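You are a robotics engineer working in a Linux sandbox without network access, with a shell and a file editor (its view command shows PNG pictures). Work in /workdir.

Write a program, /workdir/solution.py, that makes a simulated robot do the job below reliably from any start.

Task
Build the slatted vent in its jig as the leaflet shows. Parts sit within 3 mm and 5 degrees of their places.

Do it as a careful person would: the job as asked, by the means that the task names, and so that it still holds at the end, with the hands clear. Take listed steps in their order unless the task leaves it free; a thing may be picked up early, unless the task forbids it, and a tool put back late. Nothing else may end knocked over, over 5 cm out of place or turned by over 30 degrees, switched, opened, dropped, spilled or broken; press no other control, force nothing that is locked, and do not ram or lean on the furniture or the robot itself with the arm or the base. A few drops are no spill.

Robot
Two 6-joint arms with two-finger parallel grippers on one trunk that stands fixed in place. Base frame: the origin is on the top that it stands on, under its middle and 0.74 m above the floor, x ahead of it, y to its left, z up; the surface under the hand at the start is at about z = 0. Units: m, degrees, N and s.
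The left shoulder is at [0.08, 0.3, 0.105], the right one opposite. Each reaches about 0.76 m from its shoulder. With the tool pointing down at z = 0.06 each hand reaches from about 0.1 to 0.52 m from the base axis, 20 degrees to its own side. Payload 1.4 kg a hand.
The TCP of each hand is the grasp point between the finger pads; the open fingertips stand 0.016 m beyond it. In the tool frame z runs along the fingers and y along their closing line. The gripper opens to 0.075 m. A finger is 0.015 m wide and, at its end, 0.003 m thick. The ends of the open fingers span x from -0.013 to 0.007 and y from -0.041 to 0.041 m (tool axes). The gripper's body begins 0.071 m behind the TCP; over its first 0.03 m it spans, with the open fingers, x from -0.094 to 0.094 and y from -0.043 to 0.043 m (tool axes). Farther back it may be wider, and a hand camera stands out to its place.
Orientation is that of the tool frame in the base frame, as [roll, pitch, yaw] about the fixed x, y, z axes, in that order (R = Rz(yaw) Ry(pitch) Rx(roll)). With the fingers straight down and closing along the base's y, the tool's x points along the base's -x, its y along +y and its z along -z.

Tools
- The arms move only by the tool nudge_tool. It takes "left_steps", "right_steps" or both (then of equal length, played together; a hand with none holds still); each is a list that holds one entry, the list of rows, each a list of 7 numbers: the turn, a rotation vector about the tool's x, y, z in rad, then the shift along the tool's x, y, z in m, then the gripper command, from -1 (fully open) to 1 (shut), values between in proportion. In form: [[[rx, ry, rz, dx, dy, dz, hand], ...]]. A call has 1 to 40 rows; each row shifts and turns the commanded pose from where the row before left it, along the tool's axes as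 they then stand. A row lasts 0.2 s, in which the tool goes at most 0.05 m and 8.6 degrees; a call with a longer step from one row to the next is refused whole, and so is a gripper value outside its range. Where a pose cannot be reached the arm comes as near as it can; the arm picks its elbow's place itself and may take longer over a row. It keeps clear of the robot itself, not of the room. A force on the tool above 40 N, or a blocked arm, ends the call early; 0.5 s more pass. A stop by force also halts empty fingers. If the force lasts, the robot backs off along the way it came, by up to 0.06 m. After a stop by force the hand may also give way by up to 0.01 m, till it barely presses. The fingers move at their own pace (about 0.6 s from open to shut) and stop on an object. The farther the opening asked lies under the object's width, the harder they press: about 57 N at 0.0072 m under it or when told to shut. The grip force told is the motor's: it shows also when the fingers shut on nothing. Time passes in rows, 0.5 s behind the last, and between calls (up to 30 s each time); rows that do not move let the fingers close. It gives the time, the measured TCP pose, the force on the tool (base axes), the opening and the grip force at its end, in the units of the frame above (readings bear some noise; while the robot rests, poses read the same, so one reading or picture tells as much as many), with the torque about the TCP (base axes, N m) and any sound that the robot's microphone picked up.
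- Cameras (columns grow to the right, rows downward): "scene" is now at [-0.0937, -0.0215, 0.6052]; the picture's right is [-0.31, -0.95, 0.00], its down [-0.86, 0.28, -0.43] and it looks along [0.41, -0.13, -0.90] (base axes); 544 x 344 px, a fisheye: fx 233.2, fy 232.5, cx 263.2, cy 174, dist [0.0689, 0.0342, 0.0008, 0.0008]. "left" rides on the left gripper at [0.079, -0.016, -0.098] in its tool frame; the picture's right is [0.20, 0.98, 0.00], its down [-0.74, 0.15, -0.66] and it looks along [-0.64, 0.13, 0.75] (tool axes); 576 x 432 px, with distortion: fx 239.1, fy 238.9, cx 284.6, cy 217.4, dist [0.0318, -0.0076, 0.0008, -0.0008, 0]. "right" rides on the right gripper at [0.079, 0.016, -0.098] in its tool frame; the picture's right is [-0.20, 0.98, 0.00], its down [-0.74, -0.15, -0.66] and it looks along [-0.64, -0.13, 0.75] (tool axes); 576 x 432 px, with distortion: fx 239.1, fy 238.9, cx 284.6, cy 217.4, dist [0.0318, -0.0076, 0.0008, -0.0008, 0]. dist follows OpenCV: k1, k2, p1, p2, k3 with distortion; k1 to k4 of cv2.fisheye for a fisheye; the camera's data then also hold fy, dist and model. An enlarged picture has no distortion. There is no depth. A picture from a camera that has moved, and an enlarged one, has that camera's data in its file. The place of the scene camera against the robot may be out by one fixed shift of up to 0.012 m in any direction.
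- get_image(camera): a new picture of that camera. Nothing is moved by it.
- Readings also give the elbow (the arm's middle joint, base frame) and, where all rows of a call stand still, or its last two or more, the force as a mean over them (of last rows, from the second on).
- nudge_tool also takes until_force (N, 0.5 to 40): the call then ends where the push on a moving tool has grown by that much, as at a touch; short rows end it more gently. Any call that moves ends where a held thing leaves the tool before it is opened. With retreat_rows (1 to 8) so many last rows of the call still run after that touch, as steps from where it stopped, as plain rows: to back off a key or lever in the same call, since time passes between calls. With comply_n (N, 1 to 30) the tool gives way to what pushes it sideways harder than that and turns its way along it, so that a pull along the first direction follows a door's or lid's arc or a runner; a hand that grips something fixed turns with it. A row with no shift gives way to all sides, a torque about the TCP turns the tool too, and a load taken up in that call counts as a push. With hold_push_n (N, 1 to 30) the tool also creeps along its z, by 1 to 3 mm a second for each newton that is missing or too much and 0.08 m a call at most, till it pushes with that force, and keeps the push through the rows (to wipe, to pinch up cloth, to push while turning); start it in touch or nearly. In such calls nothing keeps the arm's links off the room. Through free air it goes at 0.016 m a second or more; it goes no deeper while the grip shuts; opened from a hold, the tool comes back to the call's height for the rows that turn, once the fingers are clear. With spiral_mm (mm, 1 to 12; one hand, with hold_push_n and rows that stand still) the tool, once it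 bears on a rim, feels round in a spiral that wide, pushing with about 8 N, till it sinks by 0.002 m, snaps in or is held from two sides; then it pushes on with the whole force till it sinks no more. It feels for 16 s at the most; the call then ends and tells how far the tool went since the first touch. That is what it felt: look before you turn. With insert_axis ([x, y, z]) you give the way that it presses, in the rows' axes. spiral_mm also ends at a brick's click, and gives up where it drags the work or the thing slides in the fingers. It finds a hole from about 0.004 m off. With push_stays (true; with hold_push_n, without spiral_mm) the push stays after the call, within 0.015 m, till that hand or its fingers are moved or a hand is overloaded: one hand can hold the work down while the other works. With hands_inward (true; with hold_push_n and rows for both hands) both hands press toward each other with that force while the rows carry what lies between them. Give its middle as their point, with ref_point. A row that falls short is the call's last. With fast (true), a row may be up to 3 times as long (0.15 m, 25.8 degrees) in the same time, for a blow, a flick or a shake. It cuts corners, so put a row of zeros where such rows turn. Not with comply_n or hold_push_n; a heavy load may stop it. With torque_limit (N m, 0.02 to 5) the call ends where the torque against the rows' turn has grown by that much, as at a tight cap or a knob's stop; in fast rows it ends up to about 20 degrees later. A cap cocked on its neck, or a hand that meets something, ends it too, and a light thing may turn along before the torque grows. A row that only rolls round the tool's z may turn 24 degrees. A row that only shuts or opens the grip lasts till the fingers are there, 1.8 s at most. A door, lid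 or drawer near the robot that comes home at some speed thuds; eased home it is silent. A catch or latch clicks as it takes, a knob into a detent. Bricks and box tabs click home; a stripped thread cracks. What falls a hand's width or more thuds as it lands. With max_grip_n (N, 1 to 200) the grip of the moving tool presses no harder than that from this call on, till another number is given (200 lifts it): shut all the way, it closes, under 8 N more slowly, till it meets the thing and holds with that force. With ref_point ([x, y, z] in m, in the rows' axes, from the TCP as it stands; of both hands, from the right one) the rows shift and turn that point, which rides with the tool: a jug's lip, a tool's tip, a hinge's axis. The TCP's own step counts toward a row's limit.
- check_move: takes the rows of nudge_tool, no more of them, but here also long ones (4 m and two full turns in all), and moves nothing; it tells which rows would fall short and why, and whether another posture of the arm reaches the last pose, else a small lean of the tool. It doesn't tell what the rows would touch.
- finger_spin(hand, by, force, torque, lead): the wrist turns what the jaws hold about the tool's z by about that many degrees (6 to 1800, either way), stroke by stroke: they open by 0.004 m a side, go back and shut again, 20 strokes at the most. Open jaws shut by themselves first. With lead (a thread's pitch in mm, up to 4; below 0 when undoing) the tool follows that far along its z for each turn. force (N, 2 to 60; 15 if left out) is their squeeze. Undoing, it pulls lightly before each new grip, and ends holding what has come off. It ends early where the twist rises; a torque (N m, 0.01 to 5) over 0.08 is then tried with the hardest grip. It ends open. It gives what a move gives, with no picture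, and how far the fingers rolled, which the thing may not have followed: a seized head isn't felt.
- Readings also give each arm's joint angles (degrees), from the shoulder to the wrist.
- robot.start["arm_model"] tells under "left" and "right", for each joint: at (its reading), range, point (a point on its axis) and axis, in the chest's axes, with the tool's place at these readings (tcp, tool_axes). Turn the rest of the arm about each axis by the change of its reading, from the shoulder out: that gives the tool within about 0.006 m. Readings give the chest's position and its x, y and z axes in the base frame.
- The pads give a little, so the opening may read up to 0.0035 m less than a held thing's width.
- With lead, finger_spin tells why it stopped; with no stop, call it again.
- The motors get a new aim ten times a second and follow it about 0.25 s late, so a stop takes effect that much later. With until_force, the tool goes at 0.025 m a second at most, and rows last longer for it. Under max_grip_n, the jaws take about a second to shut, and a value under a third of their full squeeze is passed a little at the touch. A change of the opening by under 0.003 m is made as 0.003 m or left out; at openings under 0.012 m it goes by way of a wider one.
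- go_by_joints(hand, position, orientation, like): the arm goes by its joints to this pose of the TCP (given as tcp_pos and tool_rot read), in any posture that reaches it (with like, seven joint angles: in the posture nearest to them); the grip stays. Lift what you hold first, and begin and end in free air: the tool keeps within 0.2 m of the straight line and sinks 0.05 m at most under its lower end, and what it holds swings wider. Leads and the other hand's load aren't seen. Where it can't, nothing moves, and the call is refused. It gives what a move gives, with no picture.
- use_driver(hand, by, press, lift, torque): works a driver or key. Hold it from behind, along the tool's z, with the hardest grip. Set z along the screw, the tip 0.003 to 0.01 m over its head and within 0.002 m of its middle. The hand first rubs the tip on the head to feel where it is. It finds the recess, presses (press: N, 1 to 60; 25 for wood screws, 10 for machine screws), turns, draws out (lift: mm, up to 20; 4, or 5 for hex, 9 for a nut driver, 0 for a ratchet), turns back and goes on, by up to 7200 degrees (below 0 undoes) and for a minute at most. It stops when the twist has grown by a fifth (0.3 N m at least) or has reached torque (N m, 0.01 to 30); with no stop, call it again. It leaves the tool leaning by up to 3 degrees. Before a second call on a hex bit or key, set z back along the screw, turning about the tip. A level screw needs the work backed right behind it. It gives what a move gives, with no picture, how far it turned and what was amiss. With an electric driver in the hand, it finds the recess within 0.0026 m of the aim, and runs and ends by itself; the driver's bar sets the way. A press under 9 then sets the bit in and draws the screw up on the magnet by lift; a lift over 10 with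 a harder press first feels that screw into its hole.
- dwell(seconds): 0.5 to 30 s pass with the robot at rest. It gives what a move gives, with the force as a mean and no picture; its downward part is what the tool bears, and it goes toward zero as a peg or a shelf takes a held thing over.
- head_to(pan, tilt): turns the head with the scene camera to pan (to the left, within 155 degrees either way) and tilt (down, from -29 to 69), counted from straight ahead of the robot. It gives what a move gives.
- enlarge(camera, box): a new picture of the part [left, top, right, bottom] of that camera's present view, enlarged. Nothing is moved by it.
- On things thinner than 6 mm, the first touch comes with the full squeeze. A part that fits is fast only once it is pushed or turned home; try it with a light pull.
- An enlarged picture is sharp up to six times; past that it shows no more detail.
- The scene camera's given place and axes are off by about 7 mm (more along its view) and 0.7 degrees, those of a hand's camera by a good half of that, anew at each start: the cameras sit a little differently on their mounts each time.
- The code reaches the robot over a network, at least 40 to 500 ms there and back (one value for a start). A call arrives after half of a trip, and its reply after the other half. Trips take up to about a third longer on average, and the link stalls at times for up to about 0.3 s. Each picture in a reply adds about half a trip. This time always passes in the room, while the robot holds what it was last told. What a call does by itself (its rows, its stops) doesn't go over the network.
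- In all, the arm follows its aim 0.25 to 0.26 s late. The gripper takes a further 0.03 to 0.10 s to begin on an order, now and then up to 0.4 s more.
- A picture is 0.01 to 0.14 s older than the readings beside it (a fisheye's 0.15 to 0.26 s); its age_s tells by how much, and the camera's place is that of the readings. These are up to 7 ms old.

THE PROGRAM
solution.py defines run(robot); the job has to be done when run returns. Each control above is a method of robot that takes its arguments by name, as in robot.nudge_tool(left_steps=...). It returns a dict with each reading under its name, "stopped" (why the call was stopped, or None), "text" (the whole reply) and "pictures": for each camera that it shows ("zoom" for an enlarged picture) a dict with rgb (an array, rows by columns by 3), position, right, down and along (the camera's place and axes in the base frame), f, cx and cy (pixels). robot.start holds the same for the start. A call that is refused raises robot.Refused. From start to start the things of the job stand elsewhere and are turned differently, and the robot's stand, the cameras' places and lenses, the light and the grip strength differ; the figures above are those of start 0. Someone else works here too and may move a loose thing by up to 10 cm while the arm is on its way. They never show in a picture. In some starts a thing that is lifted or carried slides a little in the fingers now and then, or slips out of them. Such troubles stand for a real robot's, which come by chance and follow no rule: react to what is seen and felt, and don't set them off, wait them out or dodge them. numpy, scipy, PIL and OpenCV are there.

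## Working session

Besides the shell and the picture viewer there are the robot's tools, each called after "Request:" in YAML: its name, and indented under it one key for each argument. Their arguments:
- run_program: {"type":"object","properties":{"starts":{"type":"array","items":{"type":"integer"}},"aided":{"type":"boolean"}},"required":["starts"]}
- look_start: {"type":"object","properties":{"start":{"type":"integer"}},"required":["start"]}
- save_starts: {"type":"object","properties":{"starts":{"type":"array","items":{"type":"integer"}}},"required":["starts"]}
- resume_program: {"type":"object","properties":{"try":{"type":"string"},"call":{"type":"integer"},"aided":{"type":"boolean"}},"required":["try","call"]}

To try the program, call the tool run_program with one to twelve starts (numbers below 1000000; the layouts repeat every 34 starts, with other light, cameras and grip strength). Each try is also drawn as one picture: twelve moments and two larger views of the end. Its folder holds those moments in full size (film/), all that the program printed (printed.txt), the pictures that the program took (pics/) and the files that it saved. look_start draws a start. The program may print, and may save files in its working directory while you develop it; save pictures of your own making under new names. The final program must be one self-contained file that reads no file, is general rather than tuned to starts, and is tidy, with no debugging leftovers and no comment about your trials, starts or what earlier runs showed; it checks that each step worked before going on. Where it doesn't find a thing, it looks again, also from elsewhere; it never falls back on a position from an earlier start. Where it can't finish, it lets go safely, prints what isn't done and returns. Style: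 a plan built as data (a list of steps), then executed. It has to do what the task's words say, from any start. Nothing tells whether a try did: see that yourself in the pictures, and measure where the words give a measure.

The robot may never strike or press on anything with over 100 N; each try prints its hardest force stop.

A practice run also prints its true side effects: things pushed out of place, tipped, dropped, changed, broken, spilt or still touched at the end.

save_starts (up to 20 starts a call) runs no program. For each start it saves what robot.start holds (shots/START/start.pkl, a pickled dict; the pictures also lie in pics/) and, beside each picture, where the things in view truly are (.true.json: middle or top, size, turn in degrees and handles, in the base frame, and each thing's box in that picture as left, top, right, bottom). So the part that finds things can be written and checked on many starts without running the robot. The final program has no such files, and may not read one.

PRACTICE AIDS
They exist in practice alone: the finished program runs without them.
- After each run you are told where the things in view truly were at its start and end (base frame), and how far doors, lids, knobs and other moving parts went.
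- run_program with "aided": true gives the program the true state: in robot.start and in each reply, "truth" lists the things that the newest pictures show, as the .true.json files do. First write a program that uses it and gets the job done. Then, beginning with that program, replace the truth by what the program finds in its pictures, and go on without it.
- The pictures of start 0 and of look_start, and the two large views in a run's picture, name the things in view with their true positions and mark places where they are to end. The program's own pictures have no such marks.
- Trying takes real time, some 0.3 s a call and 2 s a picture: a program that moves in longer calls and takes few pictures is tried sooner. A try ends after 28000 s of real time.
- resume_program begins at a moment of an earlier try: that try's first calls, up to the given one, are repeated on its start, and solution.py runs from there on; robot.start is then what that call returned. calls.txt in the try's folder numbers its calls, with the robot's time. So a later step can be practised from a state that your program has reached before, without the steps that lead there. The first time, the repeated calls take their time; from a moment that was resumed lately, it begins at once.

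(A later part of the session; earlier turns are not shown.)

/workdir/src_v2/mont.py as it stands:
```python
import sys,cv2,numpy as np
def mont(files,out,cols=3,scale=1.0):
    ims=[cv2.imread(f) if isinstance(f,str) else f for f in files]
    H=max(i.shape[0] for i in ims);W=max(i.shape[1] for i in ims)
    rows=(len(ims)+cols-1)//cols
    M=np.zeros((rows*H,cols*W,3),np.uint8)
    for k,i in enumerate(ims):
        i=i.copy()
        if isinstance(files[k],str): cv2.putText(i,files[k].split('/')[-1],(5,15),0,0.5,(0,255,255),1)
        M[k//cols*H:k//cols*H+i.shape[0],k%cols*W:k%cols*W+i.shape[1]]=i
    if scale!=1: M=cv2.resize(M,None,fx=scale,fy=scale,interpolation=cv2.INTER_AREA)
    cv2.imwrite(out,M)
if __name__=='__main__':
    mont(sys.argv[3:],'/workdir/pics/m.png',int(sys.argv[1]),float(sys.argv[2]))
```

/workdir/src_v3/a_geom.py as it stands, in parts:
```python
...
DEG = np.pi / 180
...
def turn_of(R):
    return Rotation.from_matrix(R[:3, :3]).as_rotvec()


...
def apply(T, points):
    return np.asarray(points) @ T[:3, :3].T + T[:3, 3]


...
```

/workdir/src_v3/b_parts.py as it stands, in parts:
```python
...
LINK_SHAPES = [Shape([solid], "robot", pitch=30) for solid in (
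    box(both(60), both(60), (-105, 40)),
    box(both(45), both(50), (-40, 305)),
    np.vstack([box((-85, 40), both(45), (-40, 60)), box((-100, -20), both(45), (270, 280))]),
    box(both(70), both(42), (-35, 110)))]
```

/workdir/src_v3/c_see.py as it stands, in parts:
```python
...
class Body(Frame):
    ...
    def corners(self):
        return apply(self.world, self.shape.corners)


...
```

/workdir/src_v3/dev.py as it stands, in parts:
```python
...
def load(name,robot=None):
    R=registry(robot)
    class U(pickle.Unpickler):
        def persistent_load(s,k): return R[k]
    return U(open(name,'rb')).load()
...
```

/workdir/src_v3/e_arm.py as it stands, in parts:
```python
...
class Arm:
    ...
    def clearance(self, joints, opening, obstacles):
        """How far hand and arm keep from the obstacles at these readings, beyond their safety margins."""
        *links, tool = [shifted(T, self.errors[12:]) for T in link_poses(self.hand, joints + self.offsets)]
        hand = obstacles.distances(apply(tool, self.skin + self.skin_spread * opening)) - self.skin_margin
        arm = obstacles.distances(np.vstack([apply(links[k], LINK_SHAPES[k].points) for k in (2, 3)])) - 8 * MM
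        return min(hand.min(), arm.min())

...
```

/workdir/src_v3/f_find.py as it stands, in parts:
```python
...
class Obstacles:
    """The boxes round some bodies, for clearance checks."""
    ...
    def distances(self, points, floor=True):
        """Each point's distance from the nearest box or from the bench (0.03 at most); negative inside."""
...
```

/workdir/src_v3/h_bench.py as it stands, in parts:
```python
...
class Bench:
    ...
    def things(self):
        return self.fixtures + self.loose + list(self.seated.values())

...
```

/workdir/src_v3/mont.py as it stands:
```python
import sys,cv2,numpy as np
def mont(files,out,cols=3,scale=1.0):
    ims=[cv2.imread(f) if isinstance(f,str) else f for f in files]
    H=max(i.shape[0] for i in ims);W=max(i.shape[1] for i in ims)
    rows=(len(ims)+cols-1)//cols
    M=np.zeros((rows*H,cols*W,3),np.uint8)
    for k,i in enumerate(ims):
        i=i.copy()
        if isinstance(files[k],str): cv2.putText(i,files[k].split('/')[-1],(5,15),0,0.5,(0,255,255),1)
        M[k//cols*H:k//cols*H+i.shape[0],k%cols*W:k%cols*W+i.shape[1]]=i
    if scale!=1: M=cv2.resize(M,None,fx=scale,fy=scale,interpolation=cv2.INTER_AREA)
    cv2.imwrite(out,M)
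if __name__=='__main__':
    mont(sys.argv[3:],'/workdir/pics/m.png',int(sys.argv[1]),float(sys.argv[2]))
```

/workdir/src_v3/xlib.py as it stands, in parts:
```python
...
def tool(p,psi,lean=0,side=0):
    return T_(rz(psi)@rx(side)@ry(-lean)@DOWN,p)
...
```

```bash
cd /workdir && ./lg2 020_start16 "STEP far long" 30; cat src/d_kin.py; sed -n 1,400p src/a_geom.py | grep -n "class Obstacles" -A28
```

```text
705 ==== STEP far long facing real 1174s
705 PICK long facing at [475. 386. 6.] up [-0. -0. 1.] left cost 1.1 z [0.17 0. -0.98] tip [0. 0. -2.] tilt 0 open 56 short 0
706 go l 
707 l part 0.91/93 [0.9 -1.6 -78.3|-0.57 0.29 0.24] est-true [0.3 0. 0. ] y178.0 t0
708 go l 
709 l part 0.87/91 [-7.7 -2.3 -24.5|-1.15 3.32 -0.20] est-true [0.4 0. 0. ] y178.0 t0
710 lower 24.9 mm, short 3.8  F[-0. 0. 1.]
711 l part 0.85/90 [-0.8 -0.8 -3.0|-0.43 0.32 -0.22] est-true [0.5 0. 0. ] y178.0 t0
712 lower 3.1 mm, short -0.6  F[-0. -1. 2.]
713 l part 0.84/90 [0.3 -0.6 0.7|-0.25 -0.18 -0.22] est-true [0.6 0. 0. ] y178.0 t0
714 opening 0.0 -> 35.0 F[-1. -2. 2.]
715 l held 0.87/71 [0.7 0.1 1.3|-0.04 -0.18 -0.21] est-true [0.9 -0.5 0.2] y178.0 t0
716 follow  F[2. -0. -1.]
717 l held 0.66/71 [0.6 0.1 1.3|-0.05 -0.24 -0.20] est-true [-0. 0.5 1.3] y178.0 t1
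717 INSERT [379. 55. 64.] left cost 0.5 z [0.17 0. -0.98] tip [0. 0. -2.] tilt 0 open 46 short 0
717 SETBACK the left arm has no clear way
717 RECOVER
719 opening 18.1 -> 18.5 F[-1. 0. -0.]
719 SET_DOWN [355. 254. 6.] left cost 0.4 z [0.17 0. -0.99] tip [-1. -0. -3.] tilt 0 open 47 short 2
719 SETBACK the left arm has no clear way
719 RECOVER
721 opening 18.1 -> 18.5 F[-0. 0. 1.]
721 SET_DOWN [355. 254. 6.] left cost 0.4 z [0.17 0. -0.99] tip [-1. -0. -3.] tilt 0 open 47 short 2
721 SETBACK the left arm has no clear way
721 RECOVER
723 opening 18.1 -> 18.5 F[-0. -0. -0.]
723 SET_DOWN [355. 254. 6.] left cost 0.4 z [0.17 0. -0.99] tip [-1. -0. -3.] tilt 0 open 47 short 2
723 SETBACK the left arm has no clear way
723 INSERT [379. 55. 64.] left cost 0.2 z [0.17 0. -0.99] tip [-1. -0. -3.] tilt 0 open 47 short 2
723 SETBACK the left arm has no clear way


# ---------------------------------------------------------------- the arm's geometry

ARM_BASE = {"left": np.array([0.06, 0.3, 0.105]), "right": np.array([0.06, -0.3, 0.105])}
LINKS = np.array([[0, 0, 0], [0.02, 0, 0], [0, 0, 0.264], [-0.06, 0, 0.245], [0, 0, 0.074], [0, 0, 0]])
ELBOW_KINK = np.arctan2(LINKS[3, 0], LINKS[3, 2])
JOINT_AXES = np.eye(3)[[2, 1, 1, 1, 0, 2]]
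WRIST_TO_TCP = np.array([0.044, 0, 0.1663])
JOINT_LOW = np.array([-148, -88, 2, -88, -88, -118]) * DEG
JOINT_HIGH = np.array([148, 118, 175, 88, 88, 118]) * DEG


def link_poses(hand, joints):
    """The frames of the six links and of the tool."""
    T, frames = pose(ARM_BASE[hand]), []
    for link, axis, angle in zip(LINKS, JOINT_AXES, joints):
        T = T @ pose(link, turn(axis * angle))
        frames.append(T)
    return frames + [T @ pose(WRIST_TO_TCP)]


def tool_pose(hand, joints):
    return link_poses(hand, joints)[-1]


def jacobian_of(hand, joints):
    """The tool's step, in its own axes, for a turn of each joint."""
    *links, tool = link_poses(hand, joints)
    axes = np.array([link[:3, :3] @ axis for link, axis in zip(links, JOINT_AXES)])
    levers = tool[:3, 3] - np.array([link[:3, 3] for link in links])
    return np.c_[np.cross(axes, levers) @ tool[:3, :3], axes @ tool[:3, :3]].T


def room_of(joints):
    """How far the joints are from their nearest limit (rad); a nearly straight elbow counts as one."""
    bend = joints[2] + ELBOW_KINK
    return min((joints - JOINT_LOW).min(), (JOINT_HIGH - joints).min(), (bend - 20 * DEG) / 3)


def solve_joints(hand, T):
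    """The elbow-up joint angles for a tool pose; out of reach, the elbow is straight."""
    wrist = T[:3, 3] - T[:3, :3] @ WRIST_TO_TCP - ARM_BASE[hand]
    swing = np.arctan2(wrist[1], wrist[0])
    R = turn((0, 0, -swing)) @ T[:3, :3]
    pitch = np.arctan2(R[0, 2], R[2, 2]) % (2 * np.pi)
    side = -np.arcsin(np.clip(R[1, 2], -1, 1))
    roll = np.arctan2(R[1, 0], R[1, 1])
    out = np.hypot(*wrist[:2]) - LINKS[1, 0] - LINKS[4, 2] * np.sin(pitch)
    up = wrist[2] - LINKS[4, 2] * np.cos(pitch)
    upper, fore = LINKS[2, 2], np.linalg.norm(LINKS[3])
    cosine = (out ** 2 + up ** 2 - upper ** 2 - fore ** 2) / (2 * upper * fore)
    bend = np.arccos(np.clip(cosine, -1, 1))
    shoulder = np.arctan2(out, up) - np.arctan2(fore * np.sin(bend), upper + fore * np.cos(bend))
    elbow = bend - ELBOW_KINK
    return np.array([swing, shoulder, elbow, pitch - shoulder - elbow, side, roll])


def pointing_down(position, heading, lean=0.0, side=0.0):
    """A tool pose: the camera looks along the heading, and the fingers lean ahead and aside (degrees)."""
    return pose(position) @ rot("z", heading) @ rot("x", side) @ rot("y", 180 - lean)
```

```bash
cd /workdir && cat > /tmp/r1.py <<'E'
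exec(open('/workdir/src/dev.py').read())
b=load('runs/020_start16/state_723.pkl')
arm=b.arms[0]; print(arm.joints/DEG, arm.tool.T, arm.held.world, b.bench.jig.T[:3,3])
for t in b.bench.things():
    o=Obstacles([t]); L=apply(arm.held.world,arm.held.shape.points[::5])
    c=arm.clearance(arm.joints,arm.opening,o); d=o.distances(L,floor=False).min()
    if min(c,d)<0.04: print(t.name,t.corners().min(0),t.corners().max(0),'%.1f %.1f'%(c*1e3,d*1e3))
E
python3 /tmp/r1.py
```

```text
[11.11 37.09 62.89 72.2   3.62 15.37] [[-0.99  0.03  0.16  0.47]
 [ 0.03  1.   -0.    0.39]
 [-0.16  0.   -0.99  0.09]
 [ 0.    0.    0.    1.  ]] [[ 1.    0.04  0.01  0.47]
 [-0.04  1.   -0.    0.39]
 [-0.01  0.    1.    0.08]
 [ 0.    0.    0.    1.  ]] [0.31 0.05 0.  ]
stand [-0.06 -0.06  0.  ] [0.06 0.06 0.04] 20.3 30.0
stand [-0.11 -0.04  0.  ] [0.03 0.04 0.66] 20.3 30.0
stand [0.03 0.19 0.  ] [0.1  0.41 0.01] 20.3 30.0
stand [ 0.03 -0.41  0.  ] [ 0.1  -0.19  0.01] 20.3 30.0
jig [ 0.21 -0.11 -0.  ] [0.41 0.22 0.02] 20.3 30.0
shelf [ 0.59 -0.6   0.11] [ 0.84 -0.19  0.13] 20.3 30.0
shelf [ 0.59 -0.21 -0.  ] [ 0.84 -0.19  0.11] 20.3 30.0
shelf [ 0.59 -0.4  -0.  ] [ 0.84 -0.38  0.11] 20.3 30.0
shelf [ 0.6 -0.6 -0. ] [ 0.84 -0.58  0.11] 20.3 30.0
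shelf [0.59 0.3  0.11] [0.84 0.72 0.13] 20.3 30.0
shelf [ 0.59  0.3  -0.  ] [0.84 0.32 0.12] 20.3 30.0
shelf [0.59 0.5  0.  ] [0.84 0.52 0.12] 20.3 30.0
shelf [0.59 0.69 0.  ] [0.84 0.72 0.12] 20.3 30.0
leaflet [ 0.53 -0.16 -0.05] [0.73 0.3  0.31] 20.3 30.0
slat rack [ 0.21 -0.37 -0.  ] [ 0.36 -0.14  0.02] 20.3 30.0
dowel block [ 0.44 -0.11  0.  ] [0.48 0.04 0.01] 20.3 30.0
short facing [ 0.47 -0.36 -0.  ] [ 0.55 -0.18  0.01] 20.3 30.0
short facing [ 0.38 -0.46 -0.  ] [ 0.44 -0.28  0.01] 20.3 30.0
near jamb [ 0.23 -0.09  0.01] [0.25 0.2  0.06] 20.3 30.0
far jamb [ 0.37 -0.09  0.01] [0.39 0.2  0.06] 20.3 30.0
end board [0.24 0.17 0.01] [0.37 0.18 0.06] 20.3 30.0
end board [ 0.24 -0.07  0.01] [ 0.38 -0.06  0.06] 20.3 30.0
slat [0.24 0.12 0.02] [0.37 0.16 0.06] 20.3 30.0
slat [0.24 0.09 0.02] [0.37 0.12 0.06] 20.3 30.0
slat [0.24 0.05 0.02] [0.38 0.09 0.06] 20.3 30.0
slat [0.24 0.02 0.02] [0.38 0.06 0.06] 20.3 30.0
slat [ 0.24 -0.02  0.02] [0.38 0.02 0.06] 20.3 30.0
slat [ 0.25 -0.05  0.02] [ 0.38 -0.01  0.06] 20.3 30.0
dowel [0.24 0.19 0.04] [0.24 0.2  0.07] 20.3 30.0
dowel [0.37 0.19 0.04] [0.38 0.2  0.07] 20.3 30.0
dowel [ 0.24 -0.09  0.04] [ 0.25 -0.08  0.07] 20.3 30.0
dowel [ 0.38 -0.09  0.04] [ 0.38 -0.08  0.07] 20.3 30.0
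long facing [ 0.22 -0.1   0.06] [0.26 0.21 0.07] 20.3 30.0
```

```bash
cd /workdir && awk '$1>=735 && $1<=822' runs/020_start18/log.txt | grep -v " settle\|DRIFT" | sed 's/look \(.\) inn \[[^]]*\] sup [0-9./]* /\1 /; s/^ *\([0-9]*\) *[0-9]* */\1 /; s/  */ /g; s/\[ /[/g' | cut -c1-190
```

```text
735 r part 0.87/80 [10.0 12.8 -34.8| 4.30 -1.63 0.86] est-true [1.2 -0.1 0.1] y8.0 t0
737 r part 0.87/80 [8.0 11.7 -34.7| 4.04 -1.32 0.76] est-true [1.3 0. 0.1] y8.0 t0
739 r part 0.83/78 [3.2 7.7 -34.1| 2.94 -0.80 0.47] est-true [1.4 0.1 0.1] y8.0 t0
741 r part 0.82/78 [1.3 6.3 -34.0| 2.52 -0.65 0.34] est-true [1.5 0. 0.1] y8.0 t0
742 lower 35.0 mm, short 32.5 others [0.03 0.28 0.1 -0.07 0.02 0.03] F[-16. -1. 11.]
743 r part 0.82/78 [1.0 6.1 -33.9| 2.42 -0.66 0.37] est-true [1.5 0. 0.1] y8.0 t0
744 lower 34.7 mm, short 25.0 others [0.02 1.09 -0.86 1.34 0.37 0.03] F[-24. -0. 20.]
745 r part 0.83/77 [1.3 4.0 -34.2| 1.45 -0.77 0.56] est-true [1.7 -0.2 0.1] y8.0 t0
746 STOPPED stopped in row 11 (right hand): the arm was blocked (hand on something outside); the commanded pose is now the measured one
746 SETBACK the right arm was stopped (stopped in row 11 (right hand): the arm was blocked (hand on something outside); the commanded pose is now the measured one)
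746 RECOVER
747 opening 46.0 -> 46.0 F[0. 1. -0.]
749 opening 10.0 -> 9.9 F[-3. 0. 2.]
749 WITHDRAW
750 follow miss [0.12 1.18 1.29 -0.35 -0.05 0.06] F[-1. 0. -1.]
752 go r n 3 miss [-1.07 -0.71 4.53 -1.61 -4.31 -0.07]
754 SEARCH
758 SURVEY missing {} jig [308.6 -49.16] []
758 planned in 28s
758 PUSH short facing at [563. -350. 6.] by [-56. -9. -0.] right cost 2.4 z [0.06 -0.5 -0.87] tip [-0. -30. -0.] tilt 0 open 0 short 0
760 go r n 3 miss [-0.42 -0.37 0.02 0.48 -0.25 -0.26]
761 r part 0.89/75 [1.6 -2.5 -76.9|-0.15 0.08 -0.06] est-true [1.6 -0.2 0.1] y8.0 t0
762 go r n 1 miss [-0.34 -0.88 -1.21 -0.5 0.81 -0.1 ]
763 r part 0.88/80 [9.8 14.4 -34.9| 4.63 -1.80 0.67] est-true [1.6 -0. 0.1] y8.0 t0
765 r part 0.88/80 [9.4 13.7 -34.9| 4.41 -1.87 0.66] est-true [1.6 0.1 0.1] y8.0 t0
767 r part 0.88/80 [8.1 13.1 -34.8| 4.27 -1.50 0.57] est-true [1.6 0.1 0.1] y8.0 t0
769 r part 0.87/79 [6.8 12.1 -34.7| 4.01 -1.37 0.64] est-true [1.6 0. 0.1] y8.0 t0
771 r part 0.85/79 [4.3 10.1 -34.5| 3.57 -0.94 0.43] est-true [1.8 0.1 0.1] y8.0 t0
773 r part 0.85/78 [3.1 8.5 -34.2| 3.13 -0.82 -0.03] est-true [1.7 0.2 0.1] y8.0 t0
774 lower 36.1 mm, short 32.8 others [-0.04 0.36 -0.24 0.42 -0.05 -0.02] F[-15. -1. 12.]
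775 r part 0.85/78 [2.9 7.9 -34.1| 2.83 -0.77 0.02] est-true [1.8 0.1 0.1] y8.0 t0
776 lower 35.6 mm, short 27.0 others [0.11 0.97 -0.6 1.04 0.61 0.11] F[-23. -1. 20.]
777 r part 0.85/77 [3.4 5.8 -34.5| 1.91 -1.00 0.29] est-true [2. -0. 0.1] y8.0 t0
778 STOPPED stopped in row 10 (right hand): the arm was blocked (hand on something outside); the commanded pose is now the measured one
778 SETBACK the right arm was stopped (stopped in row 10 (right hand): the arm was blocked (hand on something outside); the commanded pose is now the measured one)
778 RECOVER
779 opening 46.0 -> 46.0 F[-0. 0. -0.]
781 opening 10.0 -> 9.9 F[0. -1. 0.]
781 WITHDRAW
782 follow miss [0.13 0.86 1.5 -0.24 -0.04 0.07] F[0. -0. 0.]
784 go r n 3 miss [-0.43 0.67 6.58 -2.48 -5.16 0.27]
786 SEARCH
787 go r n 3 miss [0.01 0.07 0.04 -0.01 -0.15 -0.18]
791 SURVEY missing {} jig [308.6 -49.16] []
791 planned in 26s
791 PUSH short facing at [563. -350. 6.] by [-62. -10. -0.] right cost 2.7 z [0.07 -0.64 -0.77] tip [-0. -36. -0.] tilt 0 open 0 short 0
793 go r n 3 miss [-0.14 -0.48 0.17 0.22 0.12 -0.53]
794 r part 0.67/95 [0.3 -1.2 -76.5|-0.13 -0.30 -0.68] est-true [1.7 -0. 0.1] y8.0 t0
795 go r n 1 miss [-0.12 -0.14 0.51 -0.11 0.05 -0.3 ]
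796 r part 0.73/86 [2.5 1.6 -16.8| 1.93 -0.50 0.17] est-true [1.6 -0. 0.1] y8.0 t0
798 r part 0.74/85 [0.8 6.1 -19.0| 2.89 -0.81 -0.13] est-true [1.6 -0. 0.1] y8.0 t0
800 r part 0.74/85 [1.9 4.7 -18.4| 2.61 -0.58 -0.18] est-true [1.6 0. 0.1] y8.0 t0
801 lower 19.9 mm, short -2.7 others [0.04 2.54 0.08 -0.21 0.1 -0.02] F[-4. 0. 1.]
802 r part 0.79/69 [0.9 -0.1 2.3| 0.37 -0.11 -0.19] est-true [1.7 0. 0.1] y8.0 t0
803 follow miss [0.2 0.38 -0.72 -0.54 0. 0.12] F[2. -1. 0.]
803 WITHDRAW
804 follow miss [-0.1 0.33 -0.02 0.25 -0.05 -0.22] F[-1. 0. -1.]
804 SEARCH
806 go r n 3 miss [0.01 0.69 -1.37 0.78 -0.3 0.39]
810 SURVEY missing {} jig [308.6 -49.16] []
810 PICK short facing at [513. -360. 6.] up [0. 0. 1.] right cost 0.7 z [0. 0. -1.] tip [0. 0. -3.] tilt 0 open 56 short 0
812 go r n 3 miss [0.08 -0.4 0.8 0.03 0.22 0.35]
813 r part 0.91/86 [-2.9 -1.7 -74.6| 0.09 0.40 0.30] est-true [0.2 -0.8 0.1] y15.0 t0
814 go r n 1 miss [-0.01 0.15 0.16 0.02 0.03 0.16]
815 r part 0.90/86 [1.3 2.9 -18.3| 2.12 -0.71 0.08] est-true [0.3 -0.7 0.1] y15.0 t0
816 lower 18.0 mm, short -2.4 others [-0.1 2.71 -0.05 0.03 0.05 -0.06] F[-7. -0. -2.]
817 r part 0.90/86 [-0.0 -1.7 1.4|-0.37 0.08 0.09] est-true [0.3 -0.4 0.1] y15.0 t0
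818 opening 0.0 -> 35.1 F[-4. 0. 1.]
819 r held 0.89/68 [0.0 0.1 1.3|-0.02 0.07 0.08] est-true [-0.4 0.9 -0. ] y15.0 t0
820 follow miss [0.09 0.32 0.24 0.07 -0.02 0.09] F[-5. 1. -3.]
821 r held 0.85/68 [0.1 0.1 1.4|-0.01 0.06 0.02] est-true [0. 1. 0.3] y15.0 t1
821 INSERT [308. -185. 64.] right cost 0.2 z [0. 0. -1.] tip [0. 0. -3.] tilt 0 open 46 short 0
822 go r n 3 miss [0.14 0.32 -0.05 0.04 0.3 0.46]
```

```bash
cd /workdir && awk '$1>=728 && $1<=770' runs/020_start14/log.txt | grep -v " settle\|DRIFT" | sed 's/look \(.\) inn \[[^]]*\] sup [0-9./]* /\1 /; s/^ *\([0-9]*\) *[0-9]* */\1 /; s/  */ /g; s/\[ /[/g' | cut -c1-250; cat /tmp/v.py
```

```text
729 opening 46.0 -> 46.0 F[-0. -1. -0.]
729 WITHDRAW
730 follow miss [-0.05 -0.08 -0.46 0.23 -0. -0.07] F[-1. -6. -3.]
732 r part 0.80/88 est-true [-0.6 0. -0.1] y-90.0 t0
732 presence 47.7
732 SEATED left short facing out 0.0 est-true [-0.4 0. -0.4] y-90.0 t0 [-0.4 0.4 -0.4|-0.35 0.25 -0.25]
732 ==== STEP right short facing real 1233s
732 PICK short facing at [549. -404. 6.] up [-0. -0. 1.] right cost 3.2 z [0. 0. -1.] tip [35. 0. -3.] tilt 0 open 56 short 0
734 go r n 3 miss [0.21 -1.01 1.43 -0.66 1.07 -0.1 ]
735 r part 0.94/65 [-6.4 -22.2 -78.1|-9.77 2.89 -0.13] est-true [-0.1 -1.4 -0. ] y-12.0 t0
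736 go r n 1 miss [-0.08 -0.87 0.74 -0.4 0.66 -0.08]
737 r part 0.00/64 [-4.4 -6.1 -23.8|-3.16 1.24 -0.11] est-true [-31.9 51.5 -0. ] y-13.0 t0
737 LOW [('short facing', 0.0, 64)]
737 SETBACK the short facing is not where it was
737 RECOVER
738 opening 46.0 -> 46.0 F[-0. 0. 0.]
740 opening 56.0 -> 56.0 F[5. -2. 2.]
741 go r n 3 miss [-0.39 0.11 -0.73 0.11 0.2 -0.38]
743 presence -52.1
743 SEARCH
747 SURVEY missing {} jig [321.02 -0.96] []
747 planned in 53s
747 PUSH short facing at [581. -457. 6.] by [-59. 91. 0.] right cost 2.1 z [0.1 -0.49 -0.87] tip [-31. -31. 0.] tilt 0 open 0 short 0
748 go r n 3 miss [0.11 0.04 -0.04 0.2 0.63 -0.07]
749 r part 0.94/73 [-1.8 -1.2 -75.2|-0.33 -0.28 0.04] est-true [0.9 -2. -0. ] y-13.0 t0
750 go r n 1 miss [0.1 -0.22 0.33 -0.22 0.24 -0.09]
751 r part 0.71/74 [0.5 3.3 -19.1| 1.97 -0.78 -0.21] est-true [0.6 -1.8 -0. ] y-13.0 t0
752 lower 20.2 mm, short 3.1 others [-0.04 1.87 0.39 -0.08 -0.01 -0.16] F[-1. 1. 2.]
753 r part 0.58/51 [1.4 -0.6 -0.5|-0.17 -0.28 0.27] est-true [0.5 -1.6 -0. ] y-13.0 t0
754 follow miss [-0.04 0.64 -0.52 -0.27 0.55 0.09] F[4. -1. 0.]
754 WITHDRAW
755 follow miss [-0.03 0.78 0.52 -0.46 0.33 -0.06] F[1. 1. -2.]
755 SEARCH
756 go r n 3 miss [-0.38 0.15 -0.24 -0.21 -0.14 -0.17]
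760 SURVEY missing {} jig [321.02 -0.96] []
760 PICK short facing at [528. -375. 6.] up [-0. 0. 1.] right cost 0.7 z [0. 0. -1.] tip [0. 0. -3.] tilt 0 open 56 short 0
761 go r n 3 miss [0.06 0.34 -0.08 -0.06 0.43 0.2 ]
762 r part 0.93/98 [-0.8 -1.4 -73.3| 0.31 -0.18 0.17] est-true [-0.1 -0.7 -0. ] y-20.0 t0
763 go r n 1 miss [0.1 0.05 0.19 -0.11 0.11 0.13]
764 r part 0.89/95 [1.6 -4.2 -19.3|-2.51 -0.11 0.02] est-true [-0.2 -0.7 -0. ] y-20.0 t0
765 lower 19.3 mm, short 1.5 others [-0.03 2.37 0.12 -0.09 -0.08 -0. ] F[-2. 1. 2.]
766 r part 0.86/92 [1.2 0.3 -1.3|-0.14 0.09 0.02] est-true [-0.2 -0.7 -0. ] y-20.0 t0
767 opening 0.0 -> 35.0 F[-2. 0. 3.]
768 r held 0.87/72 [1.2 0.0 -1.0| 0.02 0.13 0.01] est-true [0.4 -0.1 -0.1] y-20.0 t0
769 follow miss [-0. -0.5 1.41 -0.71 -0.01 0.1 ] F[-4. 1. -2.]
770 r held 0.85/72 [1.2 0.0 -1.1| 0.04 0.03 0.07] est-true [-0.2 0.5 -0.1] y-20.0 t0
770 INSERT [321. -139. 64.] right cost 0.2 z [0. 0. -1.] tip [0. 0. -3.] tilt 0 open 46 short 2
# v.py out-size run call view x0 y0 x1 y1 ...
exec(open('/workdir/src/dev.py').read())
def crop(run,call,box_,W=500):
    f=run_pics(run)[pic_index(run,call)]; im=cv2.imread(f)
    if box_: im=im[box_[1]:box_[3],box_[0]:box_[2]]
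    s=W/max(im.shape[:2]); im=cv2.resize(im,None,fx=s,fy=s,interpolation=cv2.INTER_CUBIC); out=np.zeros((W,W,3),np.uint8); out[:im.shape[0],:im.shape[1]]=im
    cv2.putText(out,str(call),(4,14),0,0.5,(0,255,255),1); return out
if __name__=='__main__':
    run=sys.argv[1]; ims=[]
    for a in sys.argv[2:]:
        v=[int(x) for x in a.split(',')]; ims.append(crop(run,v[0],v[1:]))
    while len(ims)%3 and len(ims)>3: ims.append(ims[0]*0)
    cv2.imwrite('/workdir/pics/m.png',np.vstack([np.hstack(ims[i:i+3]) for i in range(0,len(ims),3)]))
```

```bash
cd /workdir && cat > /tmp/r2.py <<'E'
exec(open('/workdir/src/dev.py').read())
for c in (743,775,796,802):
    b,arm,a,pics,st=load('runs/020_start18/lk/%04d.pkl'%c)
    print(c,arm.joints/DEG); print(arm.tool.T[:3]); print('jig',b.jig.T[:3,3],turn_of(b.jig.T)/DEG)
    sk=apply(arm.tool.T,arm.skin)
    for t in b.fixtures:
        o=Obstacles([t]); d=o.distances(sk,floor=False); i=np.argmin(d-arm.skin_margin)
        if d[i]<0.03: print(t.name,t.corners().min(0),t.corners().max(0),'d %.1f margin %.1f'%(d[i]*1e3,arm.skin_margin[i]*1e3),arm.skin[i]*1e3,sk[i]*1e3)
        for k in (2,3):
            d=o.distances(apply(arm.links[k].T,LINK_SHAPES[k].points),floor=False)
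            if d.min()<0.03: print('  link',k,t.name,d.min()*1e3)
E
python3 /tmp/r2.py; grep -n "class Obstacles" -A24 src/*.py | cut -d- -f3-; ls runs/020_start18/film; grep -n " 74[2-6] \|^74[2-6] " runs/020_start18/calls.txt | head
```

```text
743 [  -3.41   30.2    91.8    25.6    -9.82 -105.05]
[[ 0.26 -0.82  0.52  0.59]
 [-0.97 -0.22  0.12 -0.35]
 [ 0.01 -0.53 -0.85  0.05]]
jig [ 0.31 -0.05 -0.  ] [ 0.    0.01 -0.12]
shelf [ 0.59 -0.71  0.11] [ 0.84 -0.3   0.13] d 2.6 margin 5.4 [ -3.14 -44.   -69.  ] [ 587.22 -342.    133.86]
shelf [ 0.59 -0.32 -0.  ] [ 0.84 -0.3   0.11] d 8.8 margin 3.2 [-24.38  -6.28  -6.96] [ 583.09 -322.19   60.97]
775 [  -3.63   30.25   91.84   25.15  -10.02 -105.31]
[[ 0.26 -0.81  0.52  0.59]
 [-0.97 -0.23  0.13 -0.35]
 [ 0.02 -0.54 -0.84  0.05]]
jig [ 0.31 -0.05 -0.  ] [ 0.    0.01 -0.12]
shelf [ 0.59 -0.71  0.11] [ 0.84 -0.3   0.13] d 2.9 margin 5.4 [ -3.14 -44.   -69.  ] [ 588.62 -343.54  134.81]
shelf [ 0.59 -0.32 -0.  ] [ 0.84 -0.3   0.11] d 8.4 margin 3.4 [-28.48  -7.02 -11.79] [ 581.92 -320.26   66.29]
796 [  -4.6    27.49  105.56    4.95  -12.53 -104.27]
[[ 0.26 -0.72  0.65  0.59]
 [-0.97 -0.2   0.16 -0.35]
 [ 0.02 -0.67 -0.74  0.04]]
jig [ 0.31 -0.05 -0.  ] [ 0.    0.01 -0.12]
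shelf [ 0.59 -0.71  0.11] [ 0.84 -0.3   0.13] d 14.1 margin 5.4 [ -3.14 -44.   -69.  ] [ 574.93 -346.71  117.78]
shelf [ 0.59 -0.32 -0.  ] [ 0.84 -0.3   0.11] d 10.3 margin 3.2 [-24.38  -6.28  -6.96] [ 582.77 -323.88   46.09]
802 [  -4.58   29.98  105.63    4.16  -12.45 -104.44]
[[ 0.26 -0.74  0.62  0.59]
 [-0.97 -0.2   0.16 -0.35]
 [ 0.   -0.65 -0.76  0.02]]
jig [ 0.31 -0.05 -0.  ] [ 0.    0.01 -0.12]
shelf [ 0.59 -0.71  0.11] [ 0.84 -0.3   0.13] d 20.0 margin 5.5 [  4.   -44.   -73.25] [ 575.83 -353.9    99.87]
shelf [ 0.59 -0.32 -0.  ] [ 0.84 -0.3   0.11] d 10.1 margin 3.2 [-24.38  -6.28  -6.96] [ 582.13 -323.08   24.82]
src/f_find.py:237:class Obstacles:
    """The boxes round some bodies, for clearance checks."""

    def __init__(self, bodies):
        middles = [body.world @ pose((body.shape.low + body.shape.high) / 2) for body in bodies]
        self.back = np.array([inv(T) for T in middles]).reshape(-1, 4, 4)
        self.halves = np.array([(body.shape.high - body.shape.low) / 2 for body in bodies]).reshape(-1, 1, 3)

    def distances(self, points, floor=True):
        """Each point's distance from the nearest box or from the bench (0.03 at most); negative inside."""
        middle = (points.min(0) + points.max(0)) / 2
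        radius = np.linalg.norm(points - middle, axis=1).max()
        beyond = np.abs(self.back[:, :3, :3] @ middle + self.back[:, :3, 3]) - self.halves[:, 0]
        near = np.linalg.norm(np.maximum(beyond, 0), axis=1) < radius + 0.03
        back = self.back[near]
        beyond = np.abs(points @ back[:, :3, :3].transpose(0, 2, 1) + back[:, None, :3, 3]) - self.halves[near]
        distance = np.sqrt((np.maximum(beyond, 0) ** 2).sum(2)) + np.minimum(beyond.max(2), 0)
        return np.minimum(distance.min(0, initial=0.03), points[:, 2] if floor else 0.03)
00_0s.png
01_65s.png
02_122s.png
03_173s.png
04_247s.png
05_349s.png
06_435s.png
07_600s.png
08_837s.png
09_1033s.png
10_1213s.png
11_1436s.png
742:742 1152.0 s nudge_tool
743:743 1152.1 s get_image
744:744 1156.1 s nudge_tool
745:745 1156.2 s get_image
746:746 1159.3 s nudge_tool
```

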